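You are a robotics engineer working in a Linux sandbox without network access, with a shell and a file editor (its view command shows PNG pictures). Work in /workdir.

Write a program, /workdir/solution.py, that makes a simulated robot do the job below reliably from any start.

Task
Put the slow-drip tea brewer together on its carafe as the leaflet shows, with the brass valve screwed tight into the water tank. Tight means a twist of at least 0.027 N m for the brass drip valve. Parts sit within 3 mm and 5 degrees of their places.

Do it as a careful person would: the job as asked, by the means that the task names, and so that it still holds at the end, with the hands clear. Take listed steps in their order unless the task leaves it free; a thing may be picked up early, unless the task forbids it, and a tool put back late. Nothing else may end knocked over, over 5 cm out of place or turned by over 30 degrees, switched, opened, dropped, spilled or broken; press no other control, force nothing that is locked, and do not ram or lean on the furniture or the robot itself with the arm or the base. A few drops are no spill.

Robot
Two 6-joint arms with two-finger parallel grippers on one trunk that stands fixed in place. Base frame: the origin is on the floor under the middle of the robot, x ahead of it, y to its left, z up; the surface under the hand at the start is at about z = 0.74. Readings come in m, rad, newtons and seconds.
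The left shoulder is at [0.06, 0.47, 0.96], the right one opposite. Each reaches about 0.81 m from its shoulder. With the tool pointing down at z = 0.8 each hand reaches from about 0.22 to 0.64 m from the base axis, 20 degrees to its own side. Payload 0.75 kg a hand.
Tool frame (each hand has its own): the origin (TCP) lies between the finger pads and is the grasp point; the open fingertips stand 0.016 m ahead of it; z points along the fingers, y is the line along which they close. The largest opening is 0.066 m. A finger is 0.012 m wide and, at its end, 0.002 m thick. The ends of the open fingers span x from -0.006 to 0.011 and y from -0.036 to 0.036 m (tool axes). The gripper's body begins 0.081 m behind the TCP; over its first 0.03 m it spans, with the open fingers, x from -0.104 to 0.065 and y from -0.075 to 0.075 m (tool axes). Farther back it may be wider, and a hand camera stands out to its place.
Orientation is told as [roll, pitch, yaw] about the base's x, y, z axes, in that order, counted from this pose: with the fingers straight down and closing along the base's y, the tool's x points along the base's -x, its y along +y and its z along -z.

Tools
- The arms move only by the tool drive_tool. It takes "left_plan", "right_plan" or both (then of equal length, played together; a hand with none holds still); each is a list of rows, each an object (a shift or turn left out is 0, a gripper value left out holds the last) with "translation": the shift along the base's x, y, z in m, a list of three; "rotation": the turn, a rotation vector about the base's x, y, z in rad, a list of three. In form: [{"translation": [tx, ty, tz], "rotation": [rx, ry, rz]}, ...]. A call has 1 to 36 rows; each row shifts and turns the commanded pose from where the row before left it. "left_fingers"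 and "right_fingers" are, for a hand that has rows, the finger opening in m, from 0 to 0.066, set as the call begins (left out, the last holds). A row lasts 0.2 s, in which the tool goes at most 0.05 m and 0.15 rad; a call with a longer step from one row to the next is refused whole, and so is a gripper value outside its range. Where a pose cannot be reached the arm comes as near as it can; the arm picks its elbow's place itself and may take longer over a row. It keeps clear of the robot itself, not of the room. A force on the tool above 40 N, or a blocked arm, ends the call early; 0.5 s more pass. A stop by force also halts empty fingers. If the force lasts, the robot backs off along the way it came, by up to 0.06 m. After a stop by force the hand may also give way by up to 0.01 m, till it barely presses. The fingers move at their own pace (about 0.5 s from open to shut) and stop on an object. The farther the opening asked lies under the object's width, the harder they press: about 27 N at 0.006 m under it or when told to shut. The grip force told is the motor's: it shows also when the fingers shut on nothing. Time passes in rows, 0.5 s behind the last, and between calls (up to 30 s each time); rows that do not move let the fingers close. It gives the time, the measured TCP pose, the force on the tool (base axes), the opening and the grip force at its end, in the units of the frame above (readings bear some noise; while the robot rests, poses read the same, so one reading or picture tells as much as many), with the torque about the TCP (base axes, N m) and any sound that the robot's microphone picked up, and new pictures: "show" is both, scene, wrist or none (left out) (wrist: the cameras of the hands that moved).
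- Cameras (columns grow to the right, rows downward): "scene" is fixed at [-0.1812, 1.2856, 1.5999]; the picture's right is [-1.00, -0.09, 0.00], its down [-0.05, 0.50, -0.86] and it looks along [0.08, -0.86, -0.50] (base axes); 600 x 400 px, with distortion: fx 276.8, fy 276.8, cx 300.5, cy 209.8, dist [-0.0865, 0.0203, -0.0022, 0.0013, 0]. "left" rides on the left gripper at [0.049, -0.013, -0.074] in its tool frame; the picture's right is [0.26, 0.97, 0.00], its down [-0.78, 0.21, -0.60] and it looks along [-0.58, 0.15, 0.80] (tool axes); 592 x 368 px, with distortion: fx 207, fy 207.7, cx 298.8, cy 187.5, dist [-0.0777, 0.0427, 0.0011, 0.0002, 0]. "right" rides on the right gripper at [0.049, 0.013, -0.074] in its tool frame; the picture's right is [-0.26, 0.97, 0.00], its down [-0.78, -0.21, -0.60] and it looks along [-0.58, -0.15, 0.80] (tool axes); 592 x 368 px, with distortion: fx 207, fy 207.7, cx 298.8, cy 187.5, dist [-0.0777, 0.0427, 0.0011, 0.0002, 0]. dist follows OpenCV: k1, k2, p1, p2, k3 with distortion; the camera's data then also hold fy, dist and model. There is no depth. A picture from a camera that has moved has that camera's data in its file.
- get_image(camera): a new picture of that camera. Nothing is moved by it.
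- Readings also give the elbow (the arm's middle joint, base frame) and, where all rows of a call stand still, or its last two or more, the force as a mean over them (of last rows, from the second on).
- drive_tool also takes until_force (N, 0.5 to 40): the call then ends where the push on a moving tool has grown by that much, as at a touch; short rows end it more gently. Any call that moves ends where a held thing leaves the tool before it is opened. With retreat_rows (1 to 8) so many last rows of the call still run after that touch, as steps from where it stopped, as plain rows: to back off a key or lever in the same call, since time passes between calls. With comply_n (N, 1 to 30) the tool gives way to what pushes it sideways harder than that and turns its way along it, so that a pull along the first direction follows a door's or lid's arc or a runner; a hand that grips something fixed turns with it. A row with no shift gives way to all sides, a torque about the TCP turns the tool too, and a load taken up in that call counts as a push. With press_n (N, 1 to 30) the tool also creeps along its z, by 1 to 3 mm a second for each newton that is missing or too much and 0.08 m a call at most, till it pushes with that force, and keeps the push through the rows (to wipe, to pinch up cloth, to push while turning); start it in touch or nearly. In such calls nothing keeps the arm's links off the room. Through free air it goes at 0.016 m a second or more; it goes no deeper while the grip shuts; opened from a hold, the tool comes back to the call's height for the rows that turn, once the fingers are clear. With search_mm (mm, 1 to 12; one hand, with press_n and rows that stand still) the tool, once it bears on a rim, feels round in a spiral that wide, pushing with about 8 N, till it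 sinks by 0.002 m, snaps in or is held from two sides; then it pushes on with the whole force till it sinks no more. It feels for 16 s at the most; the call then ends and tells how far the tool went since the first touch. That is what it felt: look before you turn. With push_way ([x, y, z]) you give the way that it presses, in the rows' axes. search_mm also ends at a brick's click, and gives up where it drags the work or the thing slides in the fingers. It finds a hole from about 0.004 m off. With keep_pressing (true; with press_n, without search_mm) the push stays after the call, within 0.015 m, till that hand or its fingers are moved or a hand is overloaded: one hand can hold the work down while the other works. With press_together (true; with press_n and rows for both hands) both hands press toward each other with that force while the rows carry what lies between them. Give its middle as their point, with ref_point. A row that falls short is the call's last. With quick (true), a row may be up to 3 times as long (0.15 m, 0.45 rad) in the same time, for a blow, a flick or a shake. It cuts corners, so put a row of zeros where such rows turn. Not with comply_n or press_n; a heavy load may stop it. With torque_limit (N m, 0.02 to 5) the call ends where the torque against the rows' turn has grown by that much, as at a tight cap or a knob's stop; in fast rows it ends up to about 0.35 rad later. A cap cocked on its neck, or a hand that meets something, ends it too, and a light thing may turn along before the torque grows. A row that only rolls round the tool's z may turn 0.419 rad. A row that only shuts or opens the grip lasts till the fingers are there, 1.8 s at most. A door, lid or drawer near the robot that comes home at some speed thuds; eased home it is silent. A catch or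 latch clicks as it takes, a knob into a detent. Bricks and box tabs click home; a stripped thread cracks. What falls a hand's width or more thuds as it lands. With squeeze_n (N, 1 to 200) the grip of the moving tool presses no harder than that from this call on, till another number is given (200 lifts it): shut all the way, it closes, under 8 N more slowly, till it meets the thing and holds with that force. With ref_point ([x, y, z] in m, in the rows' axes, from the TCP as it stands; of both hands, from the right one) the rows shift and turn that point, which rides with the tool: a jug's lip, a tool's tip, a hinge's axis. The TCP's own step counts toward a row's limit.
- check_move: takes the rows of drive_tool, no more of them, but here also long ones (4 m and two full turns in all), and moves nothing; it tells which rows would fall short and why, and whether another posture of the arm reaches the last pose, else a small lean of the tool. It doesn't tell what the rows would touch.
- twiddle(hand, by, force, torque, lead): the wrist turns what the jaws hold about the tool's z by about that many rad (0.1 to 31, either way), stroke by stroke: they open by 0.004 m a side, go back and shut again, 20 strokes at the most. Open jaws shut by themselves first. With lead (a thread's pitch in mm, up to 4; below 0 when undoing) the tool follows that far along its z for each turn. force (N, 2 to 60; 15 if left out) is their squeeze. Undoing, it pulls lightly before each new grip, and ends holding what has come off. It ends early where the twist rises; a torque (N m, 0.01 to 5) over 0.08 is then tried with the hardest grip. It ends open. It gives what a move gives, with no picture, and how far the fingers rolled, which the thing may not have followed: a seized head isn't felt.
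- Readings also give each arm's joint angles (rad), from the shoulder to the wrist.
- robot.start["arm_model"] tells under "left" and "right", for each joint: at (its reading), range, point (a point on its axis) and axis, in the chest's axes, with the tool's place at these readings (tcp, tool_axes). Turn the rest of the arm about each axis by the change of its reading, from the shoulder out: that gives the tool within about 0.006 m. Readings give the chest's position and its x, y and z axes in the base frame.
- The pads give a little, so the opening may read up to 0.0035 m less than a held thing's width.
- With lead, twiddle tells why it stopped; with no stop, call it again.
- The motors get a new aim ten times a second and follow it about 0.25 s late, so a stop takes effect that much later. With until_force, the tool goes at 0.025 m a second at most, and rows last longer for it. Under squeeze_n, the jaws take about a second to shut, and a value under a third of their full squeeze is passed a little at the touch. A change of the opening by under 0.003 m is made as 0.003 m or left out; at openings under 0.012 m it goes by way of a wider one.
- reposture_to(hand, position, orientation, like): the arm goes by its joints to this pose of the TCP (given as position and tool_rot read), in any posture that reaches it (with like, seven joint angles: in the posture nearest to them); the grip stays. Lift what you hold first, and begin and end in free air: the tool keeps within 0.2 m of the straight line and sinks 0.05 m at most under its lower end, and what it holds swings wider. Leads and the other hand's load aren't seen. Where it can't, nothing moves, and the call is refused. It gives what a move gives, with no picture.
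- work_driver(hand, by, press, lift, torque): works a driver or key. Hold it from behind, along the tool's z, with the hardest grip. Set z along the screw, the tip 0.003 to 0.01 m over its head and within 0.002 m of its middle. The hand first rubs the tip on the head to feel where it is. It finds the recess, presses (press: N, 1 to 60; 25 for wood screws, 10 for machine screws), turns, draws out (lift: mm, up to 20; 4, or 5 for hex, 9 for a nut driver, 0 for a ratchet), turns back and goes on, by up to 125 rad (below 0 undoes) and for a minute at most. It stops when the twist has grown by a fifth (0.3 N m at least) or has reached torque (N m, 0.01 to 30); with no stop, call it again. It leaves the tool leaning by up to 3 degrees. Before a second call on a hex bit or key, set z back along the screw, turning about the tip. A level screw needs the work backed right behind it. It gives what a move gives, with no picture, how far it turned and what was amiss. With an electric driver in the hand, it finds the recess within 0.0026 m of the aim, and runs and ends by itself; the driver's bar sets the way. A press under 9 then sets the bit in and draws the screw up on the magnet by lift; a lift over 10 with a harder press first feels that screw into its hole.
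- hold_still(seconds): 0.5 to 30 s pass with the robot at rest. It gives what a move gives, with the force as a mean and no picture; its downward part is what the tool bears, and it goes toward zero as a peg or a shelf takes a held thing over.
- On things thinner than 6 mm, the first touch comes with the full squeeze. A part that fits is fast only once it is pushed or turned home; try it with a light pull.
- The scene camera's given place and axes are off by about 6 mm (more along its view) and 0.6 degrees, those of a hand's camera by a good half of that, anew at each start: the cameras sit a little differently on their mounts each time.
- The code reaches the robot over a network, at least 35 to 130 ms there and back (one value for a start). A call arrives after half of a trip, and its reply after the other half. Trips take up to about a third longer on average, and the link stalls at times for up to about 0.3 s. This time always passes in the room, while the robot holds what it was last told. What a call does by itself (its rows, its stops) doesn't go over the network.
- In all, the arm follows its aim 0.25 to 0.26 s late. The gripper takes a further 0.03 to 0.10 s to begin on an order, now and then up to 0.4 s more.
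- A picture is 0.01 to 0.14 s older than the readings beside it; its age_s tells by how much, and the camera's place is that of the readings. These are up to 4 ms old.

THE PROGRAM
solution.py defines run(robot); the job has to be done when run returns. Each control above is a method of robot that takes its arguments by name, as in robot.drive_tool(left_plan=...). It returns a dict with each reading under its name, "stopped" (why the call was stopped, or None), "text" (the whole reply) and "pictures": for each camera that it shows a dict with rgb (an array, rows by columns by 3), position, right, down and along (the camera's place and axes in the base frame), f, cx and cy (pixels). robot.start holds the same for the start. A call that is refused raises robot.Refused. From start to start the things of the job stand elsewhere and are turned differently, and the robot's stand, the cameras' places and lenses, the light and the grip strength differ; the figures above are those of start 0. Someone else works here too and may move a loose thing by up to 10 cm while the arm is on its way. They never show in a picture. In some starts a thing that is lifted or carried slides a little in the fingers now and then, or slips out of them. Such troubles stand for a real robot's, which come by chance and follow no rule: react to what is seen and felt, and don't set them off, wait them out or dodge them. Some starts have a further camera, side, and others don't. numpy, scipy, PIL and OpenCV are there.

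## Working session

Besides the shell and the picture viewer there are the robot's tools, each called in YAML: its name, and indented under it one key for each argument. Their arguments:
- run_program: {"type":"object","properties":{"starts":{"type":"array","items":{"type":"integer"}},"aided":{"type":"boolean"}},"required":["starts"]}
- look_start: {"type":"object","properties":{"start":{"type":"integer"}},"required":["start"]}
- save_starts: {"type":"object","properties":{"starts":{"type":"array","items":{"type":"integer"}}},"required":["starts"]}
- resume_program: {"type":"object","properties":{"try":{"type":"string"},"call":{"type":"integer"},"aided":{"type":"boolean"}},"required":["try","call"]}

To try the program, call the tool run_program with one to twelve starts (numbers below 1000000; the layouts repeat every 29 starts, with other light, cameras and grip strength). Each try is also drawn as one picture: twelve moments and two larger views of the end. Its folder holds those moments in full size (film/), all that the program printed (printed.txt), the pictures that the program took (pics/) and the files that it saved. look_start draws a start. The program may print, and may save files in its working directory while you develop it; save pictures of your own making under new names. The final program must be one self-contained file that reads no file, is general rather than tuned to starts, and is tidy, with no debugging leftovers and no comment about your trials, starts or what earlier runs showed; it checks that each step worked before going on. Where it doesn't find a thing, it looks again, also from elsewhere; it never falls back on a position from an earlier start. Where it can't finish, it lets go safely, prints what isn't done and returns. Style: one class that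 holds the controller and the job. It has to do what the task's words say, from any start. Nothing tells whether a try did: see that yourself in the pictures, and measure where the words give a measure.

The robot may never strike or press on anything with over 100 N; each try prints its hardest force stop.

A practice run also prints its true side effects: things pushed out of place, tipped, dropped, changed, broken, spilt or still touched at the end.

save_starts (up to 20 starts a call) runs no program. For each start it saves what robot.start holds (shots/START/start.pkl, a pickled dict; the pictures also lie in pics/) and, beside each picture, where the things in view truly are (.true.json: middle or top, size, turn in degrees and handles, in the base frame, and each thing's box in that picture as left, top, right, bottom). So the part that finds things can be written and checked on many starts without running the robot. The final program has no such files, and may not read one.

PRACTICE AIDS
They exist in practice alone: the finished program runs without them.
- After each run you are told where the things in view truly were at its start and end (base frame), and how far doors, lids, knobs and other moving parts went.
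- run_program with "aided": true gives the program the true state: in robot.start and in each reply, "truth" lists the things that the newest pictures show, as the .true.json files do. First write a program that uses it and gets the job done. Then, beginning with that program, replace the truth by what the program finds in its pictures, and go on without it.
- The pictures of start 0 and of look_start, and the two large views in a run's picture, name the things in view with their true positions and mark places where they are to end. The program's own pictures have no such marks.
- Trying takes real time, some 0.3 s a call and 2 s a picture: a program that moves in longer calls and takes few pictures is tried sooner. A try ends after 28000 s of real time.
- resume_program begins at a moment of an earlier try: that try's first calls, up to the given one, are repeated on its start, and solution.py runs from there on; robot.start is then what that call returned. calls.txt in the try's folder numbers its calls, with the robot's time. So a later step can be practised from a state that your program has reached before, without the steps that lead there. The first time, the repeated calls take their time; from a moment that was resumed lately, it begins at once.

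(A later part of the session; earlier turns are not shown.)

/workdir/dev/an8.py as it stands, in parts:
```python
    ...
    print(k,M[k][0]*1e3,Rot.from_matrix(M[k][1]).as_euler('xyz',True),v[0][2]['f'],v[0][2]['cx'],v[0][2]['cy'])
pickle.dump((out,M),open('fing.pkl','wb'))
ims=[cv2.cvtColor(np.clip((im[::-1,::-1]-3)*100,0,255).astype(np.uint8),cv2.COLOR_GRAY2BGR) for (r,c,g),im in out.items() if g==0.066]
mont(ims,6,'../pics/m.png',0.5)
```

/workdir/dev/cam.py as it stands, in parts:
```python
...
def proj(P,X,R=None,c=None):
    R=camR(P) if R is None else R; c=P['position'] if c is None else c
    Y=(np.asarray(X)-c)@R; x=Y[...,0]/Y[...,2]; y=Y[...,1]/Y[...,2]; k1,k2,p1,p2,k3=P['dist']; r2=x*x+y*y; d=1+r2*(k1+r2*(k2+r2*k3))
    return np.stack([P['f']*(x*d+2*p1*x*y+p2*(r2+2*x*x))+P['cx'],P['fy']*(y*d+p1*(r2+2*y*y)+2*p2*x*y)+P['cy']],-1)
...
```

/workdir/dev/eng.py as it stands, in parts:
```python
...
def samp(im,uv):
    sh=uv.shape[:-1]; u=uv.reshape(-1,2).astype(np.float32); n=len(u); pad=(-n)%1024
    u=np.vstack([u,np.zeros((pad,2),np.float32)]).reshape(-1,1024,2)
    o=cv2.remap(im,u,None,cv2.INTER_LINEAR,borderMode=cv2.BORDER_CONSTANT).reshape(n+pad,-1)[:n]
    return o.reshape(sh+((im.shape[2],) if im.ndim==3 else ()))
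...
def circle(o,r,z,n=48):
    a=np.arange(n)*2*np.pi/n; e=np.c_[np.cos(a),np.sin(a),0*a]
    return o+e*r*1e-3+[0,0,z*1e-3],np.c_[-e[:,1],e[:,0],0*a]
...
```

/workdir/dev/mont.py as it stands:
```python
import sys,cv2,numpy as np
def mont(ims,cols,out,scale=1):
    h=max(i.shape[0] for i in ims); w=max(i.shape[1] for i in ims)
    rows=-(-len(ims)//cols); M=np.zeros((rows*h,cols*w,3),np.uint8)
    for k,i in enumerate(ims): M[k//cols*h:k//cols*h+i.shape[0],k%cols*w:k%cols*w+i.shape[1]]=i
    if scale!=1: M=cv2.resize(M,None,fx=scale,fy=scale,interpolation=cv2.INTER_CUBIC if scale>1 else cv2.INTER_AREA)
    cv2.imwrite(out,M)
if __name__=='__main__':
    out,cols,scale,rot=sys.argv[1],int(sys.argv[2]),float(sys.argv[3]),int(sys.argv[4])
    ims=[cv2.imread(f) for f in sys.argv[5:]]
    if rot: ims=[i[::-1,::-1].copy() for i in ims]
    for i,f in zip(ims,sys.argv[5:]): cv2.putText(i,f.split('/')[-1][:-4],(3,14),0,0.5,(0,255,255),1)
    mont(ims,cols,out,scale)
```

View /workdir/pics/m.png

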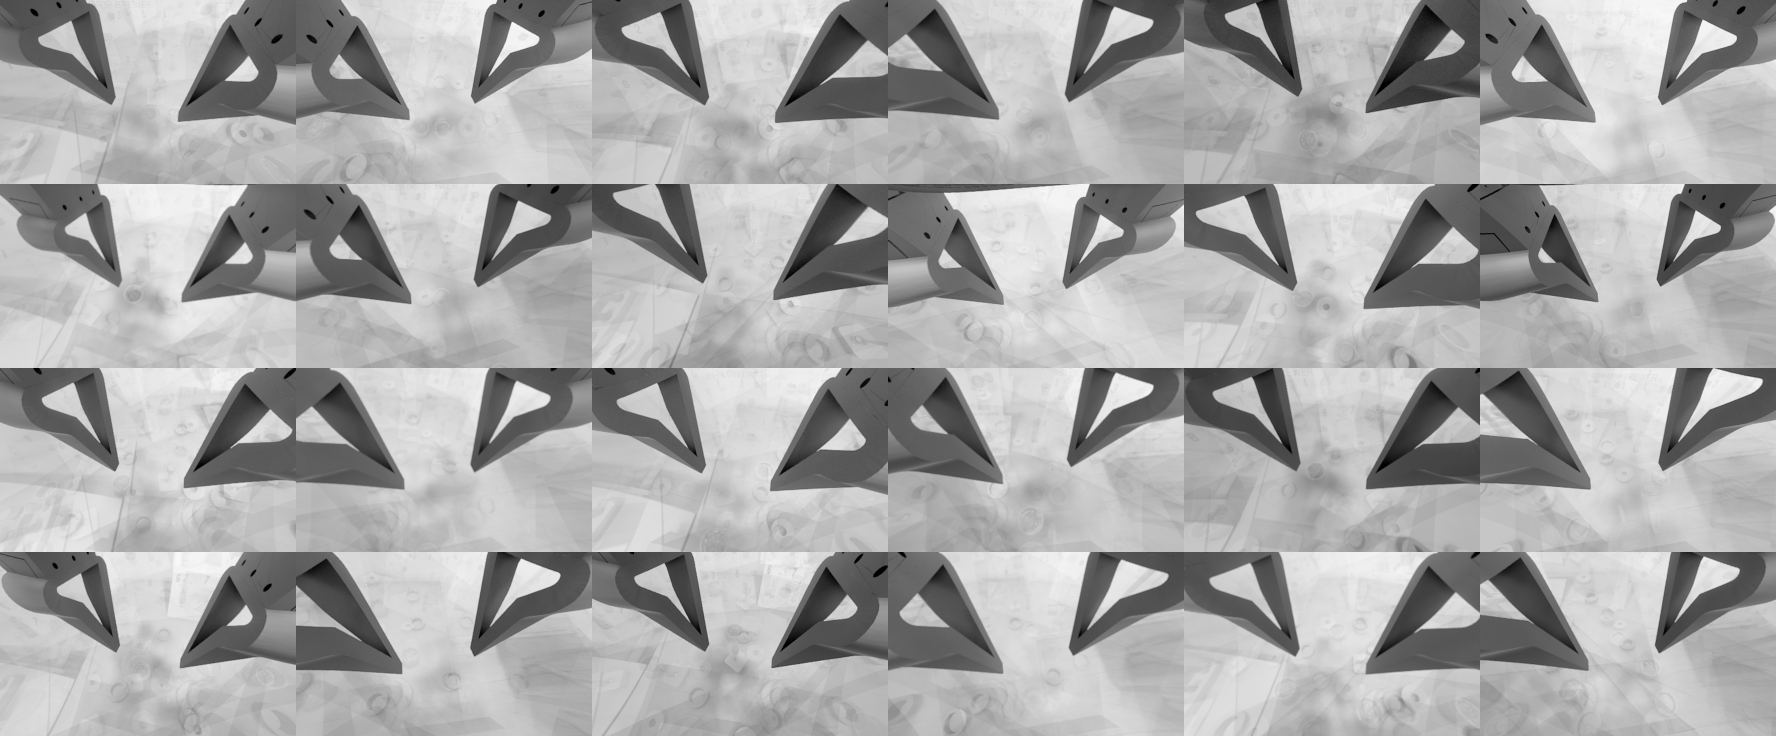

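```bash
cd /workdir/dev; cat > an9.py <<'E'
from eng import *
from mont import mont
from scipy.sparse import lil_matrix
np.set_printoptions(suppress=True,precision=2,linewidth=200)
ims,M=pickle.load(open('fing.pkl','rb'))
P0=list(M.values())[0][2]
NOM={'left':(np.array([48.5,-13,-74])*1e-3,Rot.from_euler('xyz',[-36.66,0,75.15],True).as_matrix()),'right':(np.array([48.5,13,-74])*1e-3,Rot.from_euler('xyz',[-36.66,0,104.85],True).as_matrix())}
def ray(u,v):
    p=np.array([[[591-(u+.5)/2.5+.5,367-(v+.5)/2.5+.5]]]); K=np.array([[P0['f'],0,P0['cx']],[0,P0['fy'],P0['cy']],[0,0,1]])
    return NOM['left'][1]@np.r_[cv2.undistortPoints(p,K,P0['dist'])[0,0],1]
c=NOM['left'][0]
s=np.sign(c[1]+ray(590,480)[1]*0.1)
def line(a,b,c2,d):
    n1=np.cross(ray(*a),ray(*b)); n2=np.cross(ray(*c2),ray(*d))
    o1=c-[0,s*.033,0]; o2=c-[0,s*.006,0]
    return [np.linalg.solve([n1,n2,[0,0,1]],[n1@o1,n2@o2,z])*[1e3,s*1e3,1e3] for z in(.016,-.03)]
print(s,line((594,478),(520,50),(720,505),(708,80)),line((577,516),(235,325),(710,548),(440,365)))
x=np.array([-6,0,-17,0, -6,0,16,6,0,16, 6,2.5,20,20.])
A=line((594,478),(520,50),(720,505),(708,80)); C=line((577,516),(235,325),(710,548),(440,365))
x[2]=A[1][0]-A[0][0]-6; x[12:14]=(C[1]-C[0])[:2]+[6,2.5]
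def pts(x,gap):
    segs=[([x[0],x[1],16],[x[2],x[3],-30],0.06,0.95,24,1),(x[4:7],x[7:10],0.25,0.8,5,-1),([x[10],x[11],16],[x[12],x[13],-30],0.06,0.6,20,-1)]
    X=[];T=[]
    for sd in(1,-1):
        for a,b,t0,t1,n,sg in segs:
            a=(np.array(a)*1e-3+[0,gap/2,0])*[1,sd,1]; b=(np.array(b)*1e-3+[0,gap/2,0])*[1,sd,1]
            X.append(a+np.linspace(t0,t1,n)[:,None]*(b-a)); T.append(np.tile((b-a)/np.linalg.norm(b-a)*sd*sg,(n,1)))
    return np.vstack(X),np.vstack(T)
def pn(h,m,X,T):
    c=NOM[h][0]+m[:3]*1e-3; R=NOM[h][1]@Rot.from_rotvec(m[3:]*1e-3).as_matrix()
    a=proj(P0,X,R,c); b=proj(P0,X+T*1e-4,R,c)-a; b/=np.linalg.norm(b,axis=-1,keepdims=True)
    return a,np.stack([-b[...,1],b[...,0]],-1)
keys=sorted({k[:2] for k in ims}); mm={}
def resp(im,uv,n,d): return samp(im,uv+n*d)-samp(im,uv-n*d)
X,T=pts(x,0.066)
for k in keys:
    im=cv2.GaussianBlur(ims[k+(0.066,)],(0,0),2); h=k[1]
    g=np.stack(np.meshgrid(*[np.arange(-9,9.1,1.5)]*2,np.arange(-18,18.1,2)),-1).reshape(-1,3)@NOM[h][1].T
    a,n=pn(h,np.zeros(6),X[None]-g[:,None]*1e-3,T[None]); r=resp(im,a,n,3).mean(1)
    i=np.abs(r).argmax(); mm[k]=np.r_[g[i],0,0,0]; SGN=np.sign(r[i])
print(SGN,r[i])
for it,rg in enumerate([10,6,4,3,2]):
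    obs=[]
    for kk,im in ims.items():
        k=kk[:2]; X,T=pts(x,kk[2]); a,n=pn(k[1],mm[k],X,T); o=np.arange(-rg,rg+.01,.125); b=cv2.GaussianBlur(im,(0,0),0.8)
        if kk[2]!=0.066: b=np.exp(b)/60
        else: b=np.exp(b)/60
        r=SGN*resp(b,a[:,None]+o[:,None]*n[:,None],n[:,None],1); i=r.argmax(1); w=(r.max(1)>0.25)&(i>0)&(i<len(o)-1)&(a>3).all(1)&(a[:,0]<588)&(a[:,1]<364)
        obs.append((kk,a+o[i][:,None]*n,n,w))
    def f(v):
        r=[]
        for kk,a,n,w in obs:
            j=keys.index(kk[:2]); b,_=pn(kk[1],v[14+6*j:20+6*j],*pts(v[:14],kk[2])); r.append(((b-a)*n).sum(1)*w/0.5)
        m=v[14:].reshape(-1,6)
        return np.r_[np.concatenate(r),(m/[4,4,6,6,6,6]).ravel(),(v[4]-v[0])*3,(v[7]-v[10])*1,(v[9]-v[6])*3]
    v=np.r_[x,np.ravel([mm[k] for k in keys])]; N=len(obs[0][1]); S=lil_matrix((len(f(v)),len(v)))
    S[:,:14]=1
    for i,(kk,*_) in enumerate(obs): j=keys.index(kk[:2]); S[i*N:(i+1)*N,14+6*j:20+6*j]=1
    for j in range(6*len(keys)): S[len(obs)*N+j,14+j]=1
    sol=least_squares(f,v,loss='soft_l1',jac_sparsity=S,max_nfev=30,tr_options=dict(atol=1e-10,btol=1e-10)); x=sol.x[:14]
    for j,k in enumerate(keys): mm[k]=sol.x[14+6*j:20+6*j]
    r=sol.fun[:len(obs)*N]; print(x,np.percentile(abs(r[r!=0])*.5,[50,90]),(r!=0).mean())
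for k in keys: print(k,mm[k][:3]@NOM[k[1]][1],mm[k][3:])
print(np.mean([mm[k] for k in keys],0),np.std([mm[k] for k in keys],0))
pickle.dump((x,mm),open('fingfit.pkl','wb'))
out=[]
for kk,a,n,w in obs[:4]:
    im=cv2.cvtColor(np.clip((ims[kk]-3)*100,0,255).astype(np.uint8),cv2.COLOR_GRAY2BGR); b,_=pn(kk[1],mm[kk[:2]],*pts(x,kk[2]))
    for p in b: cv2.circle(im,(int(round(p[0])),int(round(p[1]))),1,(0,0,255),-1)
    out.append(im[::-1,::-1])
mont(out,2,'../pics/m.png')
E
time python an9.py
```

```text
1.0 [array([-0.42, -3.76, 16.  ]), array([-18.2 ,   1.56, -30.  ])] [array([ 8.49, -6.96, 16.  ]), array([ 18.29,  15.02, -30.  ])]
1.0 0.5741856
[ -3.51   0.68 -20.44   6.01  -3.57   0.47  18.22   8.89  -0.24  23.05   9.47   4.71  18.2   25.32] [0.19 0.49] 0.8842474489795918
[ -1.64  -0.09 -18.62   4.65  -1.7   -0.27  17.41   9.23   0.02  17.25   8.58   2.21  17.6   22.61] [0.17 0.4 ] 0.9688562925170068
[ -1.02  -0.18 -17.94   4.54  -1.02  -0.08  15.05   8.2    0.03  15.28   8.19   1.58  17.34  21.65] [0.17 0.4 ] 0.9574829931972789
[ -1.09  -0.17 -18.01   4.57  -1.08  -0.09  15.16   8.16   0.02  15.42   8.2    1.69  17.41  21.64] [0.15 0.39] 0.9551445578231292
[ -1.12  -0.16 -18.     4.56  -1.11  -0.09  15.16   8.14   0.03  15.46   8.21   1.68  17.4   21.69] [0.14 0.38] 0.9548256802721088
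('011_start1', 'left') [-1.86  2.46 -2.28] [-0.4   8.81  1.38]
('011_start1', 'right') [-1.3   1.3  -4.38] [-1.17  4.13  2.32]
('011_start10', 'left') [1.58 1.87 2.62] [-2.34  4.73  3.49]
('011_start10', 'right') [-0.52 -0.84  2.83] [ 0.46 -3.37  0.46]
('011_start13', 'left') [ 1.72 -5.34 -0.99] [ 5.11  4.44 -1.91]
('011_start13', 'right') [ 1.78  2.6  -1.78] [-3.19 -1.03  5.35]
('011_start15', 'left') [ 4.26  0.98 -8.56] [-3.65  2.49  6.97]
('011_start15', 'right') [ 1.42 -0.02 -2.05] [-7.39  1.11  2.23]
('011_start16', 'left') [ 0.15 -4.08  2.95] [-2.62  1.75  7.91]
('011_start16', 'right') [-0.18  2.85 -8.91] [-6.52  1.05  0.06]
('011_start19', 'left') [-2.48  2.4   4.23] [-11.01   9.58   4.86]
('011_start19', 'right') [ 3.03  0.74 -9.04] [-1.87 -6.11  0.87]
('011_start2', 'left') [3.17 0.79 0.21] [2.03 3.05 7.7 ]
('011_start2', 'right') [-3.33  0.51  2.44] [-5.79  0.84 -4.01]
('011_start24', 'left') [-1.69  3.12  1.01] [ 4.36  0.8  -2.59]
('011_start24', 'right') [ 1.69 -3.12  0.59] [4.68 1.38 3.23]
('011_start5', 'left') [1.06 0.77 2.66] [ 3.05  4.48 -5.48]
('011_start5', 'right') [-0.33 -0.25  5.69] [-0.46  0.98  4.09]
('011_start6', 'left') [ 1.54 -0.97 -7.07] [4.18 8.12 1.05]
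('011_start6', 'right') [-4.45  1.44  5.13] [ 5.85  3.03 -4.85]
('011_start7', 'left') [ 0.81 -2.36 -2.68] [ 3.73 -1.3  -1.02]
('011_start7', 'right') [3.28 0.66 3.59] [ 0.45 -3.45  1.89]
('011_start8', 'left') [0.21 1.33 3.27] [-0.47  5.83  3.72]
('011_start8', 'right') [-3.19 -1.9   3.02] [-1.79  2.14 -0.07]
[ 0.13  0.22 -0.37 -0.62  2.23  1.57] [3.   2.25 3.9  4.25 3.72 3.63]
real	0m30.041s
user	0m29.941s
sys	0m0.271s
```

View /workdir/pics/m.png

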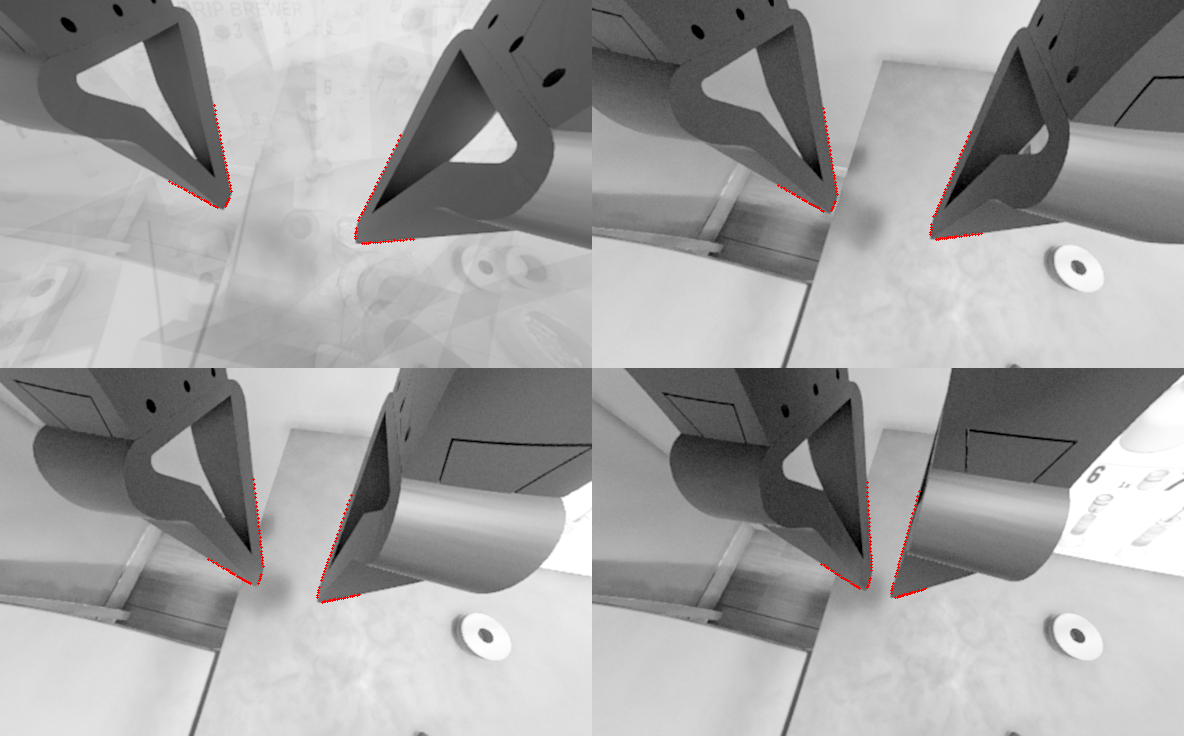

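```bash
mkdir -p /workdir/src; cd /workdir; cat > src/a_head.py <<'E'
"""Stacks the slow-drip tea brewer on its carafe and screws the valve in.

Lengths are in metres and angles in radians, except in the tables marked mm.
A pose is a pair (position, rotation matrix) in the base frame.
"""
from types import SimpleNamespace

import cv2
import numpy as np
from numpy.linalg import norm
from scipy.optimize import least_squares
from scipy.spatial.transform import Rotation

MM = 0.001
UP = np.array([0.0, 0.0, 1.0])
TABLE = 0.74

# The arms.
HANDS = ("left", "right")
SHOULDER = {"left": np.array([0.06, 0.47, 0.96]), "right": np.array([0.06, -0.47, 0.96])}
UPPER_ARM, ELBOW_OFFSET, FOREARM, WRIST = 0.3, 0.0595, 0.3, 0.1998
FINGERS_DOWN = np.diag([-1.0, 1.0, -1.0])
OPEN = 0.066
FRICTION_BAND = np.array([2.5, 17, 7, 3, 4, 3]) * 1e-3     # how far each joint trails its aim

# Outline of a finger near its tip (mm, tool frame, y from the inner face).
FINGER_EDGES = (((-2.1, 0.1, 13.2), (-17.2, 4.3, -27.7), 24),
                ((6.3, 0.0, 15.4), (1.2, -0.1, 15.2), 5),
                ((13.7, 13.7, -11.6), (8.8, 2.9, 13.2), 20))


def turn(vector):
    return Rotation.from_rotvec(vector).as_matrix()


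def turn_between(a, b):
    return Rotation.from_matrix(b @ a.T).as_rotvec()


def about_y(angle):
    c, s = np.cos(angle), np.sin(angle)
    return np.array([[c, 0, s], [0, 1, 0], [-s, 0, c]])


def about_z(angle):
    c, s = np.cos(angle), np.sin(angle)
    return np.array([[c, -s, 0], [s, c, 0], [0, 0, 1]])


def unit(vectors):
    return vectors / (norm(vectors, axis=-1, keepdims=True) + 1e-12)


def attitude(heading, lean=0.0, roll=0.0):
    """The tool's rotation with the fingers leaning from straight down toward a heading."""
    return about_z(heading) @ about_y(-lean) @ FINGERS_DOWN @ about_z(roll)


def heading_to(hand, point):
    x, y = point[:2] - SHOULDER[hand][:2]
    return np.arctan2(y, x)


def forward(hand, q):
    """The tool's pose at the joint angles q."""
    upper = about_z(q[0]) @ about_y(q[1])
    fore = upper @ about_y(q[2])
    tool = fore @ about_z(q[3]) @ about_y(q[4]) @ about_z(q[5])
    wrist = SHOULDER[hand] + upper @ [ELBOW_OFFSET, 0, UPPER_ARM] + FOREARM * fore[:, 2]
    return wrist + WRIST * tool[:, 2], tool


def inverse(hand, position, rotation):
    """The joint angles (elbow up) for a pose; out of reach the elbow comes out straight."""
    upper, offset = np.hypot(UPPER_ARM, ELBOW_OFFSET), np.arctan2(ELBOW_OFFSET, UPPER_ARM)
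    x, y, z = position - WRIST * rotation[:, 2] - SHOULDER[hand]
    cosine = (x * x + y * y + z * z - upper ** 2 - FOREARM ** 2) / (2 * upper * FOREARM)
    bend = np.arccos(np.clip(cosine, -1, 1))
    waist = np.arctan2(y, x)
    lift = np.arctan2(np.hypot(x, y), z) - offset
    lift -= np.arctan2(FOREARM * np.sin(bend), upper + FOREARM * np.cos(bend))
    m = (about_z(waist) @ about_y(lift + bend + offset)).T @ rotation
    return np.array([waist, lift, bend + offset, np.arctan2(m[1, 2], m[0, 2]),
                     np.arccos(np.clip(m[2, 2], -1, 1)), np.arctan2(m[2, 1], -m[2, 0])])


def project(view, points):
    """Pixels of points in a view; what the camera cannot see lands outside the picture."""
    local = (points - view.position) @ view.axes
    depth = np.maximum(local[..., 2], 1e-4)
    x, y = local[..., 0] / depth, local[..., 1] / depth
    k1, k2, p1, p2, k3 = view.dist
    r2 = np.minimum(x * x + y * y, 4.0)
    scale = 1 + r2 * (k1 + r2 * (k2 + r2 * k3))
    u = x * scale + 2 * p1 * x * y + p2 * (r2 + 2 * x * x)
    v = y * scale + p1 * (r2 + 2 * y * y) + 2 * p2 * x * y
    pixels = np.stack([u, v], -1) * view.focal + view.centre
    return np.where((r2 < 4.0)[..., None], pixels, -99.0)


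def project_edges(view, points, tangents):
    """Pixels of points on edges, and the edges' normals in the picture."""
    pixels = project(view, points)
    along = unit(project(view, points + 1e-4 * tangents) - pixels)
    return pixels, along[..., ::-1] * [-1, 1]


def sample(image, pixels):
    """The image's values between its pixels, and zero outside it."""
    flat = pixels.reshape(-1, 2).astype(np.float32)
    count = len(flat)
    flat = np.vstack([flat, np.zeros((-count % 1024, 2), np.float32)]).reshape(-1, 1024, 2)
    values = cv2.remap(image, flat, None, cv2.INTER_LINEAR)
    return values.reshape(flat.size // 2, -1)[:count].reshape(pixels.shape[:-1] + image.shape[2:])


def lattice(*axes):
    return np.stack(np.meshgrid(*axes, indexing="ij"), -1).reshape(-1, len(axes))


class Trouble(Exception):
    """A step did not work."""


E
cat > src/b_move.py <<'E'
class Brewer:
    """The controller of both arms and the job."""

    def __init__(self, robot):
        self.robot = robot
        self.now = robot.start
        self.arms = {hand: self.new_arm(hand) for hand in HANDS}

    def new_arm(self, hand):
        return SimpleNamespace(
            aim=self.reading(hand),             # the commanded pose
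            offsets=np.zeros(6),                # true joint angles less the read ones
            mount=np.zeros(6),                  # shift and turn of the camera on the hand
            trail=np.c_[np.zeros(6), FRICTION_BAND],       # per joint: sag and friction band
            doubt=np.array([np.diag([0.01, 0.3 * band]) ** 2 for band in FRICTION_BAND]),
            way=np.zeros(6),                    # the way that each joint last went
            views=[], load=None)

    # ------------------------------------------------------------------ moving

    def reading(self, hand):
        rotation = Rotation.from_euler("xyz", self.now[hand + "_tool_rot"]).as_matrix()
        return np.array(self.now[hand + "_position"]), rotation @ FINGERS_DOWN

    def joints(self, hand):
        return inverse(hand, *self.reading(hand)) + self.arms[hand].offsets

    def pose(self, hand):
        return forward(hand, self.joints(hand))

    def gap(self, hand):
        return self.now[hand + "_finger_gap"]

    def drive(self, hand, aims, fingers=None, **options):
        """Sends the commanded pose through these poses, one row each."""
        arm, rows = self.arms[hand], []
        position, rotation = arm.aim
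        for next_position, next_rotation in aims:
            shift = np.round(next_position - position, 4)
            spin = np.round(turn_between(rotation, next_rotation), 3)
            parts = int(max(norm(shift) / 0.048, norm(spin) / 0.145)) + 1
            rows += [{"translation": list(shift / parts), "rotation": list(spin / parts)}] * parts
            position, rotation = position + shift, turn(spin) @ rotation
        arm.aim = position, rotation
        if fingers is not None:
            options[hand + "_fingers"] = fingers
        for first in range(0, len(rows), 36):
            self.now = self.robot.drive_tool(**{hand + "_plan": rows[first:first + 36]}, **options)
            if self.now["stopped"] or any("out of reach" in key for key in self.now):
                arm.aim, arm.way = self.reading(hand), np.zeros(6)
                return False
        return True

    def follow(self, hand, path, **options):
        """Leads the joints along a path, aiming ahead of each by its sag and friction."""
        arm, aims = self.arms[hand], []
        start = last = self.joints(hand)
        run = np.zeros(6)
        for q in path:
            way = np.where(abs(q - last) > 0.001, np.sign(q - last), arm.way)
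            if (abs(way - arm.way) * arm.trail[:, 1]).max() > 0.012 and not aims:
                slack = arm.way + 0.75 * (way - arm.way)
                aims.append(last + arm.trail[:, 0] + slack * arm.trail[:, 1])
            run = np.where(way == arm.way, run, 0) + abs(q - last)
            aims.append(q + arm.trail[:, 0] + way * arm.trail[:, 1])
            arm.way, last = way, q
        done = self.drive(hand, [forward(hand, q - arm.offsets) for q in aims], **options)
        if done:
            self.learn_trail(arm, aims[-1] - self.joints(hand), run, norm((last - start)[:3]))
        return done

    def learn_trail(self, arm, trailed, run, travel):
        """One Kalman step per joint on its sag and its friction band."""
        for j in range(6):
            arm.doubt[j] += np.diag([0.001 + 0.015 * min(travel, 1), 0.002 * min(travel, 1)]) ** 2
            if run[j] > 0.001:
                weights = np.array([1.0, arm.way[j]])
                gain = arm.doubt[j] @ weights / (weights @ arm.doubt[j] @ weights + 0.0025 ** 2)
                arm.trail[j] += gain * (trailed[j] - weights @ arm.trail[j])
                arm.doubt[j] -= np.outer(gain, weights @ arm.doubt[j])
        arm.trail[:, 1] = np.clip(arm.trail[:, 1], 0.2 * FRICTION_BAND, 2 * FRICTION_BAND)

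    def line(self, hand, position, rotation, step=0.015, **options):
        """Moves the tool straight to a pose."""
        start, axes = self.pose(hand)
        spin = turn_between(axes, rotation)
        count = int(max(norm(position - start) / step, norm(spin) / 0.1)) + 1
        path = [inverse(hand, start + t * (position - start), turn(t * spin) @ axes)
                for t in np.arange(1, count + 1) / count]
        return self.follow(hand, path, **options)

    def swing(self, hand, position, rotation):
        """Moves to a pose with all joints turning evenly."""
        start, end = self.joints(hand), inverse(hand, position, rotation)
        count = int(max(abs(end - start)[:3].max() / 0.07, abs(end - start).max() / 0.12)) + 1
        return self.follow(hand, np.linspace(start, end, count + 1)[1:])

    def settle(self, hand, position, rotation, point=np.zeros(3), across=1.0 * MM, height=1.5 * MM):
        """Corrects until a point that rides with the tool is where the pose would put it."""
        for _ in range(6):
            at, axes = self.pose(hand)
            miss = at + axes @ point - position - rotation @ point
            if norm(miss[:2]) < across and abs(miss[2]) < height:
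                return True
            self.line(hand, position, rotation)
        return False

    def fingers(self, hand, opening, **options):
        self.drive(hand, [self.arms[hand].aim] * 3, fingers=opening, **options)
        return self.gap(hand)

E
cat > dev/e10.py <<'E'
def run(robot):
    b=Brewer(robot); rng=np.random.default_rng(0); np.set_printoptions(suppress=True,precision=1,linewidth=200)
    b.swing('right',np.array([0.3,-0.55,1.08]),attitude(0))
    for h,pts in (('left',[(0.34,0.07,1.0,0),(0.5,0.3,0.95,0),(0.34,0.07,1.03,0),(0.3,0.4,0.96,0),(0.34,0.07,0.98,0.3)]),('right',[(0.34,0.07,1.0,0.5),(0.5,-0.3,0.95,0.5),(0.34,0.07,1.02,0.5),(0.66,-0.15,0.93,0.6)])):
        for x,y,z,t in pts:
            p=np.array([x,y,z]); R=attitude(heading_to(h,p),t); E=[]
            def err(p): 
                a,Q=b.pose(h); d=about_z(-heading_to(h,p))@(a-p)*1e3; E.append('%5.1f %5.1f %5.1f |'%tuple(d))
            b.swing(h,p,R); err(p)
            for dz in(0.02,0.03,0.034,0.038,0.042,0.046,0.05):
                b.line(h,p-dz*UP,R); err(p-dz*UP)
            print(h,*E); E=[]
            for dz in(0.045,0.035,0.02,0,0.04,0.04,0.04,0.04):
                b.line(h,p-dz*UP,R); err(p-dz*UP)
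            print('   ',*E,(b.arms[h].trail[:,1]*1e3).round())
        b.swing(h,np.array([0.3,0.55 if h=='left' else -0.55,1.08]),attitude(0))
E
cat src/a_head.py src/b_move.py dev/e10.py > solution.py
```

```text
(no output)
```

run_program:
  starts: [0,9]

```text
start 0: the program ran to its end; ended at 168 s after 147 calls; force stops 0; side effects: none; picture: runs/013_start0/film.png
truly, at the start (base frame, m): glass carafe middle [0.555, 0.169, 0.784], turned -106.0 degrees; black collar middle [0.411, 0.217, 0.753], turned -151.0 degrees; short glass chamber middle [0.583, 0.038, 0.769], turned 36.0 degrees; steel flower basket middle [0.52, 0.415, 0.763], turned -77.0 degrees; copper shower plate middle [0.292, -0.128, 0.75], turned -135.0 degrees; blue-striped water tank middle [0.343, -0.025, 0.775], turned 90.0 degrees; bamboo lid middle [0.289, 0.131, 0.749], turned -120.0 degrees; brass drip valve middle [0.314, 0.324, 0.803], turned -59.0 degrees; bamboo valve holder middle [0.314, 0.324, 0.751], turned -59.0 degrees
truly, at the end (base frame, m): glass carafe middle [0.555, 0.169, 0.784], turned -106.0 degrees; black collar middle [0.411, 0.217, 0.753], turned -151.0 degrees; short glass chamber middle [0.583, 0.038, 0.769], turned 36.0 degrees; steel flower basket middle [0.52, 0.415, 0.763], turned -77.0 degrees; copper shower plate middle [0.292, -0.128, 0.75], turned -135.0 degrees; blue-striped water tank middle [0.343, -0.025, 0.775], turned 90.0 degrees; bamboo lid middle [0.289, 0.131, 0.749], turned -120.0 degrees; brass drip valve middle [0.314, 0.324, 0.803], turned -59.0 degrees; bamboo valve holder middle [0.314, 0.324, 0.751], turned -59.0 degrees
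.  4.  3.]
left   1.9  -0.1  -2.2 |  -0.3  -2.2   1.8 |   0.2  -0.0   0.3 |   0.4   0.4  -0.7 |   0.1   0.0  -0.1 |   0.1   0.4   0.4 |   0.0  -0.9   0.3 |   0.3   0.2   0.5 |
     -0.6  -0.1   0.2 |  -0.2   0.4  -0.1 |  -0.7   0.5  -0.8 |   0.3   0.0  -0.7 |   0.1  -1.1   0.1 |  -0.0   1.0  -0.1 |   0.0  -0.5  -0.1 |   0.2  -0.4  -0.1 | [ 3. 22.  8.  2.  4.  2.]
left   1.0   1.2  10.1 |  -2.7   0.0  -3.4 |  -1.1  -0.2  -1.8 |  -0.3  -0.2  -1.3 |  -0.5  -0.5  -0.9 |  -0.4  -0.1  -0.5 |  -0.9  -0.1  -0.5 |  -0.8  -0.0  -0.4 |
      1.1  -0.6   4.1 |   0.8   0.0   1.0 |   0.8   0.5   0.3 |   1.0  -0.5  -0.2 |  -0.8  -0.9  -1.5 |  -0.2   1.1   0.0 |   0.0   1.3  -1.3 |   0.2   0.1   1.5 | [ 1. 17.  6.  1.  3.  4.]
left  -2.1  -2.9  -9.7 |   2.8  -0.7   0.8 |   0.3  -0.3   1.2 |  -0.2  -0.6  -0.5 |   0.5  -0.6  -0.9 |  -0.0   0.3   0.0 |  -0.0  -0.6  -0.7 |  -0.4  -0.6   0.0 |
      0.7  -0.1  -1.4 |   1.7   0.2  -1.4 |   0.9   0.2  -1.2 |   0.2   0.1   0.3 |  -0.5   0.3   1.2 |  -0.6   1.0  -1.1 |   0.1   0.7  -0.7 |   0.1   0.4  -0.5 | [ 2. 20.  7.  3.  3.  3.]
right  -2.0   2.8 -13.3 |   0.1  -0.0  -2.1 |   0.1   0.5  -0.8 |   0.3   0.5  -0.5 |  -0.7   0.7  -1.6 |   0.3   0.4  -0.8 |   0.8  -0.0   2.1 |  -0.5   0.2  -0.5 |
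      1.8  -1.7   2.0 |   0.3  -0.8  -5.1 |   0.7   0.5  -2.9 |   1.0  -0.4  -0.7 |  -0.5  -2.4   1.8 |  -0.8   2.0  -0.1 |   0.4   1.1   0.9 |   0.9  -0.4   1.0 | [ 2. 19.  8.  3.  4.  3.]
right   0.8  -0.4   5.7 |  -2.1  -0.1  -0.2 |  -1.3   0.9  -1.1 |  -0.7  -0.1  -0.6 |  -0.6   1.7  -0.2 |  -0.6   0.3  -0.9 |  -0.2   0.1  -0.5 |  -0.5   0.4  -0.7 |
     -1.0   0.3   2.8 |   1.1   0.2   2.2 |   0.5   0.4   0.1 |   1.2  -0.9   0.4 |  -0.1   0.9  -2.0 |  -0.1   0.3  -0.3 |   1.4   1.7   2.6 |   0.4   0.7   2.2 | [ 2. 18.  7.  1.  2.  1.]
right   1.6  -2.7  -7.4 |   1.7   0.2  -1.4 |  -0.0  -0.1  -0.9 |  -0.1  -0.3   0.0 |  -0.9   0.1  -0.5 |   1.8  -1.8   4.9 |  -3.7   0.4  -4.0 |   0.4   0.3   2.0 |
      0.4  -0.5  -0.6 |  -0.4  -0.7   6.3 |  -0.8  -0.9  -2.0 |   0.2  -1.1  -1.8 |  -0.7   1.4  -1.6 |  -1.3   1.1   0.9 |  -0.6  -1.5  -0.2 |   1.6   0.2   0.2 | [ 2. 23. 13.  2.  5.  3.]
right   2.0  -0.1  -1.6 |  -4.0  -1.1  -4.4 |  -2.2   1.0  -0.0 |  -0.4   1.2   0.1 |  -1.0   1.3  -2.6 |   0.4   0.0  -0.5 |  -0.7  -0.2  -2.0 |  -1.2   1.8  -2.2 |
      0.7   0.3   0.5 |   0.9   0.3   1.6 |   1.4  -0.4   4.7 |  -0.6  -0.8  -1.5 |  -1.2  -1.4   1.7 |  -1.2   1.1  -3.2 |   0.4   0.7  -1.7 |   0.6   0.6   0.1 | [ 2. 24.  4.  2.  2.  3.]

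start 9: the program ran to its end; ended at 173 s after 147 calls; force stops 0; side effects: none; picture: runs/013_start9/film.png
truly, at the start (base frame, m): glass carafe middle [0.319, -0.106, 0.784], turned -101.0 degrees; black collar middle [0.48, 0.226, 0.753], turned -6.0 degrees; short glass chamber middle [0.504, -0.258, 0.769], turned -136.0 degrees; steel flower basket middle [0.366, 0.106, 0.763], turned -76.0 degrees; copper shower plate middle [0.521, 0.08, 0.75], turned -96.0 degrees; blue-striped water tank middle [0.453, -0.028, 0.775], turned -6.0 degrees; bamboo lid middle [0.63, 0.115, 0.749], turned -166.0 degrees; brass drip valve middle [0.524, 0.311, 0.803], turned -122.0 degrees; bamboo valve holder middle [0.524, 0.311, 0.751], turned -122.0 degrees
truly, at the end (base frame, m): glass carafe middle [0.319, -0.106, 0.784], turned -101.0 degrees; black collar middle [0.48, 0.226, 0.753], turned -6.0 degrees; short glass chamber middle [0.504, -0.258, 0.769], turned -136.0 degrees; steel flower basket middle [0.366, 0.106, 0.763], turned -76.0 degrees; copper shower plate middle [0.521, 0.08, 0.75], turned -96.0 degrees; blue-striped water tank middle [0.453, -0.028, 0.775], turned -6.0 degrees; bamboo lid middle [0.63, 0.115, 0.749], turned -166.0 degrees; brass drip valve middle [0.524, 0.311, 0.803], turned -122.0 degrees
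.  3.  3.]
left   0.9   4.6  -4.1 |   1.0  -4.4   5.4 |  -0.5  -1.6   0.0 |  -0.6  -0.3  -1.0 |   0.3   0.1  -0.7 |  -0.0   0.3   0.8 |   0.2   0.7   1.3 |  -0.3  -0.1  -1.4 |
     -0.1  -0.1   0.0 |   1.6  -0.4   0.2 |   1.5   0.2   0.8 |   0.4   0.9  -2.9 |   1.1  -0.7   2.4 |   0.3   0.0   1.3 |  -0.8  -0.1  -0.3 |  -0.1   0.1  -0.1 | [ 3. 21.  8.  2.  4.  3.]
left  -2.5   1.1   8.3 |  -2.4   0.7  -4.0 |  -1.6  -0.5  -1.1 |  -1.0  -0.5  -0.9 |  -1.2  -0.5  -0.4 |  -0.8  -0.5  -0.2 |  -1.1  -0.4   1.0 |  -1.0  -0.3  -1.4 |
      1.4   1.0   3.3 |   0.7  -1.1   2.4 |   1.3   0.8   0.9 |   0.1  -0.5  -0.3 |  -1.3  -2.4  -0.7 |   0.2  -0.0  -1.9 |  -0.0   1.6   0.4 |   0.9   0.8   1.2 | [ 4. 15.  7.  2.  5.  4.]
left   3.0  -2.1 -11.2 |  -0.7  -0.8  -2.7 |  -1.9   1.3  -0.4 |  -0.6  -0.1   0.8 |  -0.3  -0.1  -0.5 |   0.0  -0.5   0.2 |  -0.6  -0.8  -0.1 |  -0.7   0.2  -0.3 |
      0.3  -1.1  -1.5 |   0.5  -0.1  -1.2 |   0.6   1.3  -0.6 |  -1.5   1.4  -1.3 |  -0.3   0.7   0.5 |  -0.2  -1.1  -1.2 |  -0.1  -1.5   0.1 |   0.2  -0.8   1.4 | [ 4. 19.  5.  2.  4.  5.]
right  -4.2   7.5 -11.1 |   0.7   1.0  -1.9 |   1.3   0.3  -0.3 |   0.5  -0.8  -1.7 |   0.3   0.0   0.2 |  -0.2   0.4   0.9 |  -0.3   2.2  -2.7 |  -1.1   1.5  -3.4 |
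      2.6   0.1   2.1 |   0.8  -0.0  -2.0 |   0.6  -0.9  -0.2 |  -0.7  -2.2  -0.2 |   0.5   2.5  -0.9 |   0.3  -2.0  -2.8 |  -3.2   1.0  -2.7 |   1.0  -0.6   2.5 | [ 3. 22. 12.  3.  7.  4.]
right  -0.8   1.6   3.9 |  -0.8  -0.8  -1.3 |  -0.0  -0.9  -1.2 |  -0.7   0.2  -1.4 |   0.1   0.4  -0.6 |  -0.1   0.9  -0.1 |  -0.6   1.0  -0.1 |  -0.2   0.1   0.6 |
     -0.0  -0.6   3.1 |   2.1  -0.5   0.6 |   0.7   0.2   0.4 |   1.7  -2.4   2.8 |  -1.9   1.0  -1.2 |   1.1   0.2  -0.4 |   0.5   0.2   0.3 |  -0.7   0.7  -0.1 | [ 2. 20. 10.  3.  5.  4.]
right  -1.7  -1.5  -4.0 |   2.3  -1.5  -1.4 |   0.7   0.7  -4.9 |   0.5  -0.9  -0.4 |   0.3  -0.3  -0.0 |   1.2  -0.2   3.2 |   0.5   1.3  -2.4 |   0.2   1.3  -1.7 |
      1.1  -0.4   1.9 |  -0.2  -0.5   0.9 |   0.3  -0.8   4.1 |  -0.2  -0.5  -2.1 |  -0.8  -0.3  -0.4 |  -0.8  -0.1   0.9 |  -0.8   0.0  -3.5 |   1.6   0.8  -0.3 | [ 3. 22. 11.  3.  5.  4.]
right   1.2  -0.5  -4.6 |  -1.7   0.1   0.6 |  -0.4  -1.2   1.5 |  -2.7  -0.2  -5.4 |  -1.1   0.7   2.3 |   1.3   0.8   2.1 |  -1.5  -0.5  -4.3 |  -1.1  -0.6   1.2 |
     -0.2   0.3   1.3 |   0.6   0.8   0.0 |   0.6   0.7  -0.8 |   0.8   0.5  -0.4 |   0.9   3.5   1.8 |  -0.1  -1.5  -0.8 |  -0.5  -1.4   0.4 |   0.9   0.2   0.6 | [ 3. 23.  8.  2.  4.  2.]
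```

```bash
cd /workdir; cat > dev/e11.py <<'E'
import pickle
def run(robot):
    b=Brewer(robot); L=[]
    b.swing('right',np.array([0.3,-0.55,1.08]),attitude(0))
    for h,sg in (('left',1),('right',-1)):
        for x,y,z,t in [(0.34,0.07,1.0,0),(0.34,-0.07,1.0,0.5),(0.34,0.07,1.0,0.5),(0.34,-0.07,0.95,0.25)]:
            p=np.array([x,y*sg,z]); R=attitude(heading_to(h,p),t)
            b.swing(h,p,R)
            for dz in list(np.arange(0.01,0.07,0.004)):
                a=b.arms[h]; q0=b.joints(h); b.line(h,p-dz*UP,R); L.append((h,x,y,t,inverse(h,p-dz*UP,R),inverse(h,*a.aim),q0,b.joints(h),a.way.copy(),a.trail.copy(),b.pose(h)[0]-(p-dz*UP),b.now[h+'_joint angles']))
        b.swing(h,np.array([0.3,0.55*sg,1.08]),attitude(0))
    pickle.dump(L,open('L.pkl','wb'))
E
cat src/a_head.py src/b_move.py dev/e11.py > solution.py
```

```text
(no output)
```

run_program:
  starts: [9]

```text
start 9: the program ran to its end; ended at 146 s after 131 calls; force stops 0; side effects: none; picture: runs/014_start9/film.png
truly, at the start (base frame, m): glass carafe middle [0.319, -0.106, 0.784], turned -101.0 degrees; black collar middle [0.48, 0.226, 0.753], turned -6.0 degrees; short glass chamber middle [0.504, -0.258, 0.769], turned -136.0 degrees; steel flower basket middle [0.366, 0.106, 0.763], turned -76.0 degrees; copper shower plate middle [0.521, 0.08, 0.75], turned -96.0 degrees; blue-striped water tank middle [0.453, -0.028, 0.775], turned -6.0 degrees; bamboo lid middle [0.63, 0.115, 0.749], turned -166.0 degrees; brass drip valve middle [0.524, 0.311, 0.803], turned -122.0 degrees; bamboo valve holder middle [0.524, 0.311, 0.751], turned -122.0 degrees
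truly, at the end (base frame, m): glass carafe middle [0.319, -0.106, 0.784], turned -101.0 degrees; black collar middle [0.48, 0.226, 0.753], turned -6.0 degrees; short glass chamber middle [0.504, -0.258, 0.769], turned -136.0 degrees; steel flower basket middle [0.366, 0.106, 0.763], turned -76.0 degrees; copper shower plate middle [0.521, 0.08, 0.75], turned -96.0 degrees; blue-striped water tank middle [0.453, -0.028, 0.775], turned -6.0 degrees; bamboo lid middle [0.63, 0.115, 0.749], turned -166.0 degrees; brass drip valve middle [0.524, 0.311, 0.803], turned -122.0 degrees
```

```bash
cd /workdir; python - <<'E'
import pickle,numpy as np
np.set_printoptions(suppress=True,precision=0,linewidth=200)
L=pickle.load(open('runs/014_start9/L.pkl','rb'))
n=15
for i in range(0,len(L),n):
    B=L[i+2:i+n]; print(B[0][:4],'q',np.array2string(B[0][4],precision=2),'sd pos',np.array2string(np.std([b[10] for b in B],0)*1e3,precision=1))
    if i//n in(1,5):
        for j in range(6): print('  lag',np.array([b[5][j]-b[7][j] for b in B])*1e3,' way',np.array([b[8][j] for b in B]).astype(int),' daim',np.diff([b[5][j] for b in B])*1e3)
E
```

```text
('left', 0.34, 0.07, 0) q [-0.96  0.47  1.16  0.    1.51 -0.  ] sd pos [0.6 0.8 1.1]
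('left', 0.34, -0.07, 0.5) q [-1.09  0.58  1.07 -0.    1.    0.  ] sd pos [0.5 0.5 1.2]
  lag [ -4.  -6. -11. -13. -10.  -4.  -3.  -4.  -6.  -9.  -5. -12. -11.]  way [ 1  1 -1 -1 -1  1  1  1  1 -1  1 -1 -1]  daim [ 0. -6. -1. -1.  7.  0. -0.  0. -6.  7. -7. -1.]
  lag [-32.   6.   7.   8.  11.  12.  13.  11.  11.  13.  10.  12.   6.]  way [-1  1  1  1  1  1  1  1  1  1  1  1  1]  daim [44.  1.  1.  3.  3.  3.  4.  2.  3.  4.  3.  4.]
  lag [14.  8.  1.  3. -2. -1. -4.  1.  5. -4. -1.  1.  8.]  way [1 1 1 1 1 1 1 1 1 1 1 1 1]  daim [ 9. 10.  8. 10.  7.  8.  8.  9. 11.  6.  8.  7.]
  lag [24. 27. 30. 31. 27. 22. 21. 26. 34. 26. 31. 39. 35.]  way [-1 -1  1  1  1 -1 -1 -1  1  1 -1  1  1]  daim [-0.  6.  2. -1. -6. -1. -1.  7.  3. -8.  8.  4.]
  lag [-17.  -9.  -5.  -9.  -8.  -7.  -2.  -9. -16.  -6.  -8.  -9. -16.]  way [-1 -1 -1 -1 -1 -1 -1 -1 -1 -1 -1 -1 -1]  daim [-11. -11. -10. -12. -12. -11. -11. -12. -15.  -9. -11. -10.]
  lag [-18. -22. -27. -28. -24. -18. -17. -20. -30. -26. -26. -36. -36.]  way [ 1  1 -1 -1 -1  1  1  1 -1 -1  1 -1 -1]  daim [ -0.  -7.  -3.   0.   8.   0.  -0.  -7.  -3.   9. -10.  -3.]
('left', 0.34, 0.07, 0.5) q [-0.96  0.16  1.72 -0.    0.77  0.  ] sd pos [0.4 0.6 1.2]
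('left', 0.34, -0.07, 0.25) q [-1.09  0.81  0.75  0.    1.33  0.  ] sd pos [0.8 0.9 1.7]
('right', 0.34, 0.07, 0) q [0.96 0.47 1.16 0.   1.51 0.  ] sd pos [0.6 0.7 1.3]
('right', 0.34, -0.07, 0.5) q [ 1.09  0.58  1.07  0.    1.   -0.  ] sd pos [0.6 0.9 1.4]
  lag [9. 5. 5. 5. 5. 4. 3. 3. 2. 3. 5. 9. 8.]  way [ 1 -1 -1 -1 -1 -1 -1 -1 -1 -1 -1  1  1]  daim [-5. -1. -0.  0.  0. -0. -1. -1. -1.  0.  5. -0.]
  lag [-37. -35.  12.   6. -34.   8.   9.  12.  14.  13.  15.  12.  10.]  way [-1 -1  1  1 -1  1  1  1  1  1  1  1  1]  daim [  1.  46.   4. -44.  47.   2.   3.   3.   4.   4.   4.   3.]
  lag [ 10.  10.  -5. -10.  -8. -22.  -9.  -7. -12. -10. -11.  -9.  -6.]  way [ 1  1  1 -1  1 -1  1  1  1  1  1  1  1]  daim [ 12.  12. -18.  34. -14.  28.   4.   9.   6.   8.   7.   8.]
  lag [-26. -26. -17. -16. -12. -13. -11. -14. -13. -15. -25. -27. -27.]  way [-1 -1  1  1  1  1  1  1  1  1 -1 -1 -1]  daim [-1.  4.  4.  1.  1.  3. -0.  1.  1. -8. -2. -1.]
  lag [-11. -13.  -2.  -9.   0.   4.   5.   3.   7.   2.   3.   2.  -1.]  way [-1 -1 -1 -1 -1 -1 -1 -1 -1 -1 -1 -1 -1]  daim [-13. -13.  -9. -11. -10.  -9.  -7. -11. -11. -11. -12. -11.]
  lag [20. 13. 11.  9.  8.  9.  7. 10.  8. 10. 20. 21. 20.]  way [ 1 -1 -1 -1 -1 -1 -1 -1 -1 -1  1  1  1]  daim [-7. -2. -2. -1.  0. -2.  1. -1. -1. 10.  1.  0.]
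('right', 0.34, 0.07, 0.5) q [ 0.96  0.16  1.72  0.    0.77 -0.  ] sd pos [0.5 0.6 1.2]
('right', 0.34, -0.07, 0.25) q [ 1.09  0.81  0.75 -0.    1.33 -0.  ] sd pos [0.6 0.5 1.6]
```

```bash
cd /workdir/dev; cat > layouts.py <<'E'
import json,glob,numpy as np
N={'glass carafe':'carafe','black collar':'collar','short glass chamber':'chamber','steel flower basket':'basket','copper shower plate':'plate','blue-striped water tank':'tank','bamboo lid':'lid','brass drip valve':'valve','leaflet':'leaflet'}
def layout(s):
    T={}
    for f in glob.glob(f'/workdir/shots/{s}/pics/*.true.json'):
        for t in json.load(open(f))['things']: T[N.get(t['name'],t['name'])]=t
    return T
E
python - <<'E'
from layouts import *
import cv2
from mont import mont
ims=[]
col={'carafe':(200,200,200),'collar':(30,30,30),'chamber':(255,255,200),'basket':(255,80,80),'plate':(30,90,220),'tank':(255,160,0),'lid':(120,220,255),'valve':(0,180,200)}
for s in range(29):
    T=layout(s); im=np.full((230,330,3),(120,170,120),np.uint8); P=lambda x,y:(int((0.6-y)*300),int((0.92-x)*300))
    for sh in(0.47,-0.47): cv2.circle(im,P(0.06,sh),int(.585*300),(90,120,90),1)
    cv2.circle(im,P(0.06,.47),int(.5*300),(0,0,200),1)
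    for n,c in col.items():
        if n in T:
            x,y=T[n]['centre'][:2]; cv2.circle(im,P(x,y),13 if n=='carafe' else 8,c,-1)
    d=None
    if 'leaflet' in T:
        L=T['leaflet']; a=np.radians(L['yaw']); c=np.array(L['centre'][:2]); u=np.array([np.cos(a),np.sin(a)]); v=np.array([-u[1],u[0]])
        cv2.fillPoly(im,[np.array([P(*(c+i*.21*u+j*.0965*v)) for i,j in((1,1),(1,-1),(-1,-1),(-1,1))])],(255,255,255))
        d=min((np.hypot(max(abs((np.array(T[n]['centre'][:2])-c)@u)-.21,0),max(abs((np.array(T[n]['centre'][:2])-c)@v)-.0965,0)).round(3),n) for n in col if n in T)
    D={n:min(np.hypot(T[n]['centre'][0]-.06,T[n]['centre'][1]-sh) for sh in(.47,-.47)).round(2) for n in col if n in T}
    print(s,len(D),L['centre'],L['yaw'],L['size'],d[0],d[1],{n:float(v) for n,v in D.items() if v>0.64}) if d else print(s,len(D))
    cv2.putText(im,str(s),(3,15),0,.5,(0,0,0)); ims.append(im)
mont(ims,6,'../pics/m.png')
E
```

```text
0 8
1 8 [0.768, 0.006, 0.873] -92.0 [0.42, 0.193, 0.265] 0.078 tank {}
2 8
3 8
4 8
5 8
6 8
7 8
8 8
9 8
10 8
11 8
12 8
13 8
14 8
15 8
16 8
17 8
18 8 [0.773, 0.197, 0.873] -94.0 [0.42, 0.193, 0.265] 0.149 carafe {}
19 7
20 8
21 8
22 8
23 8
24 8
25 8
26 8
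27 8
28 8
```

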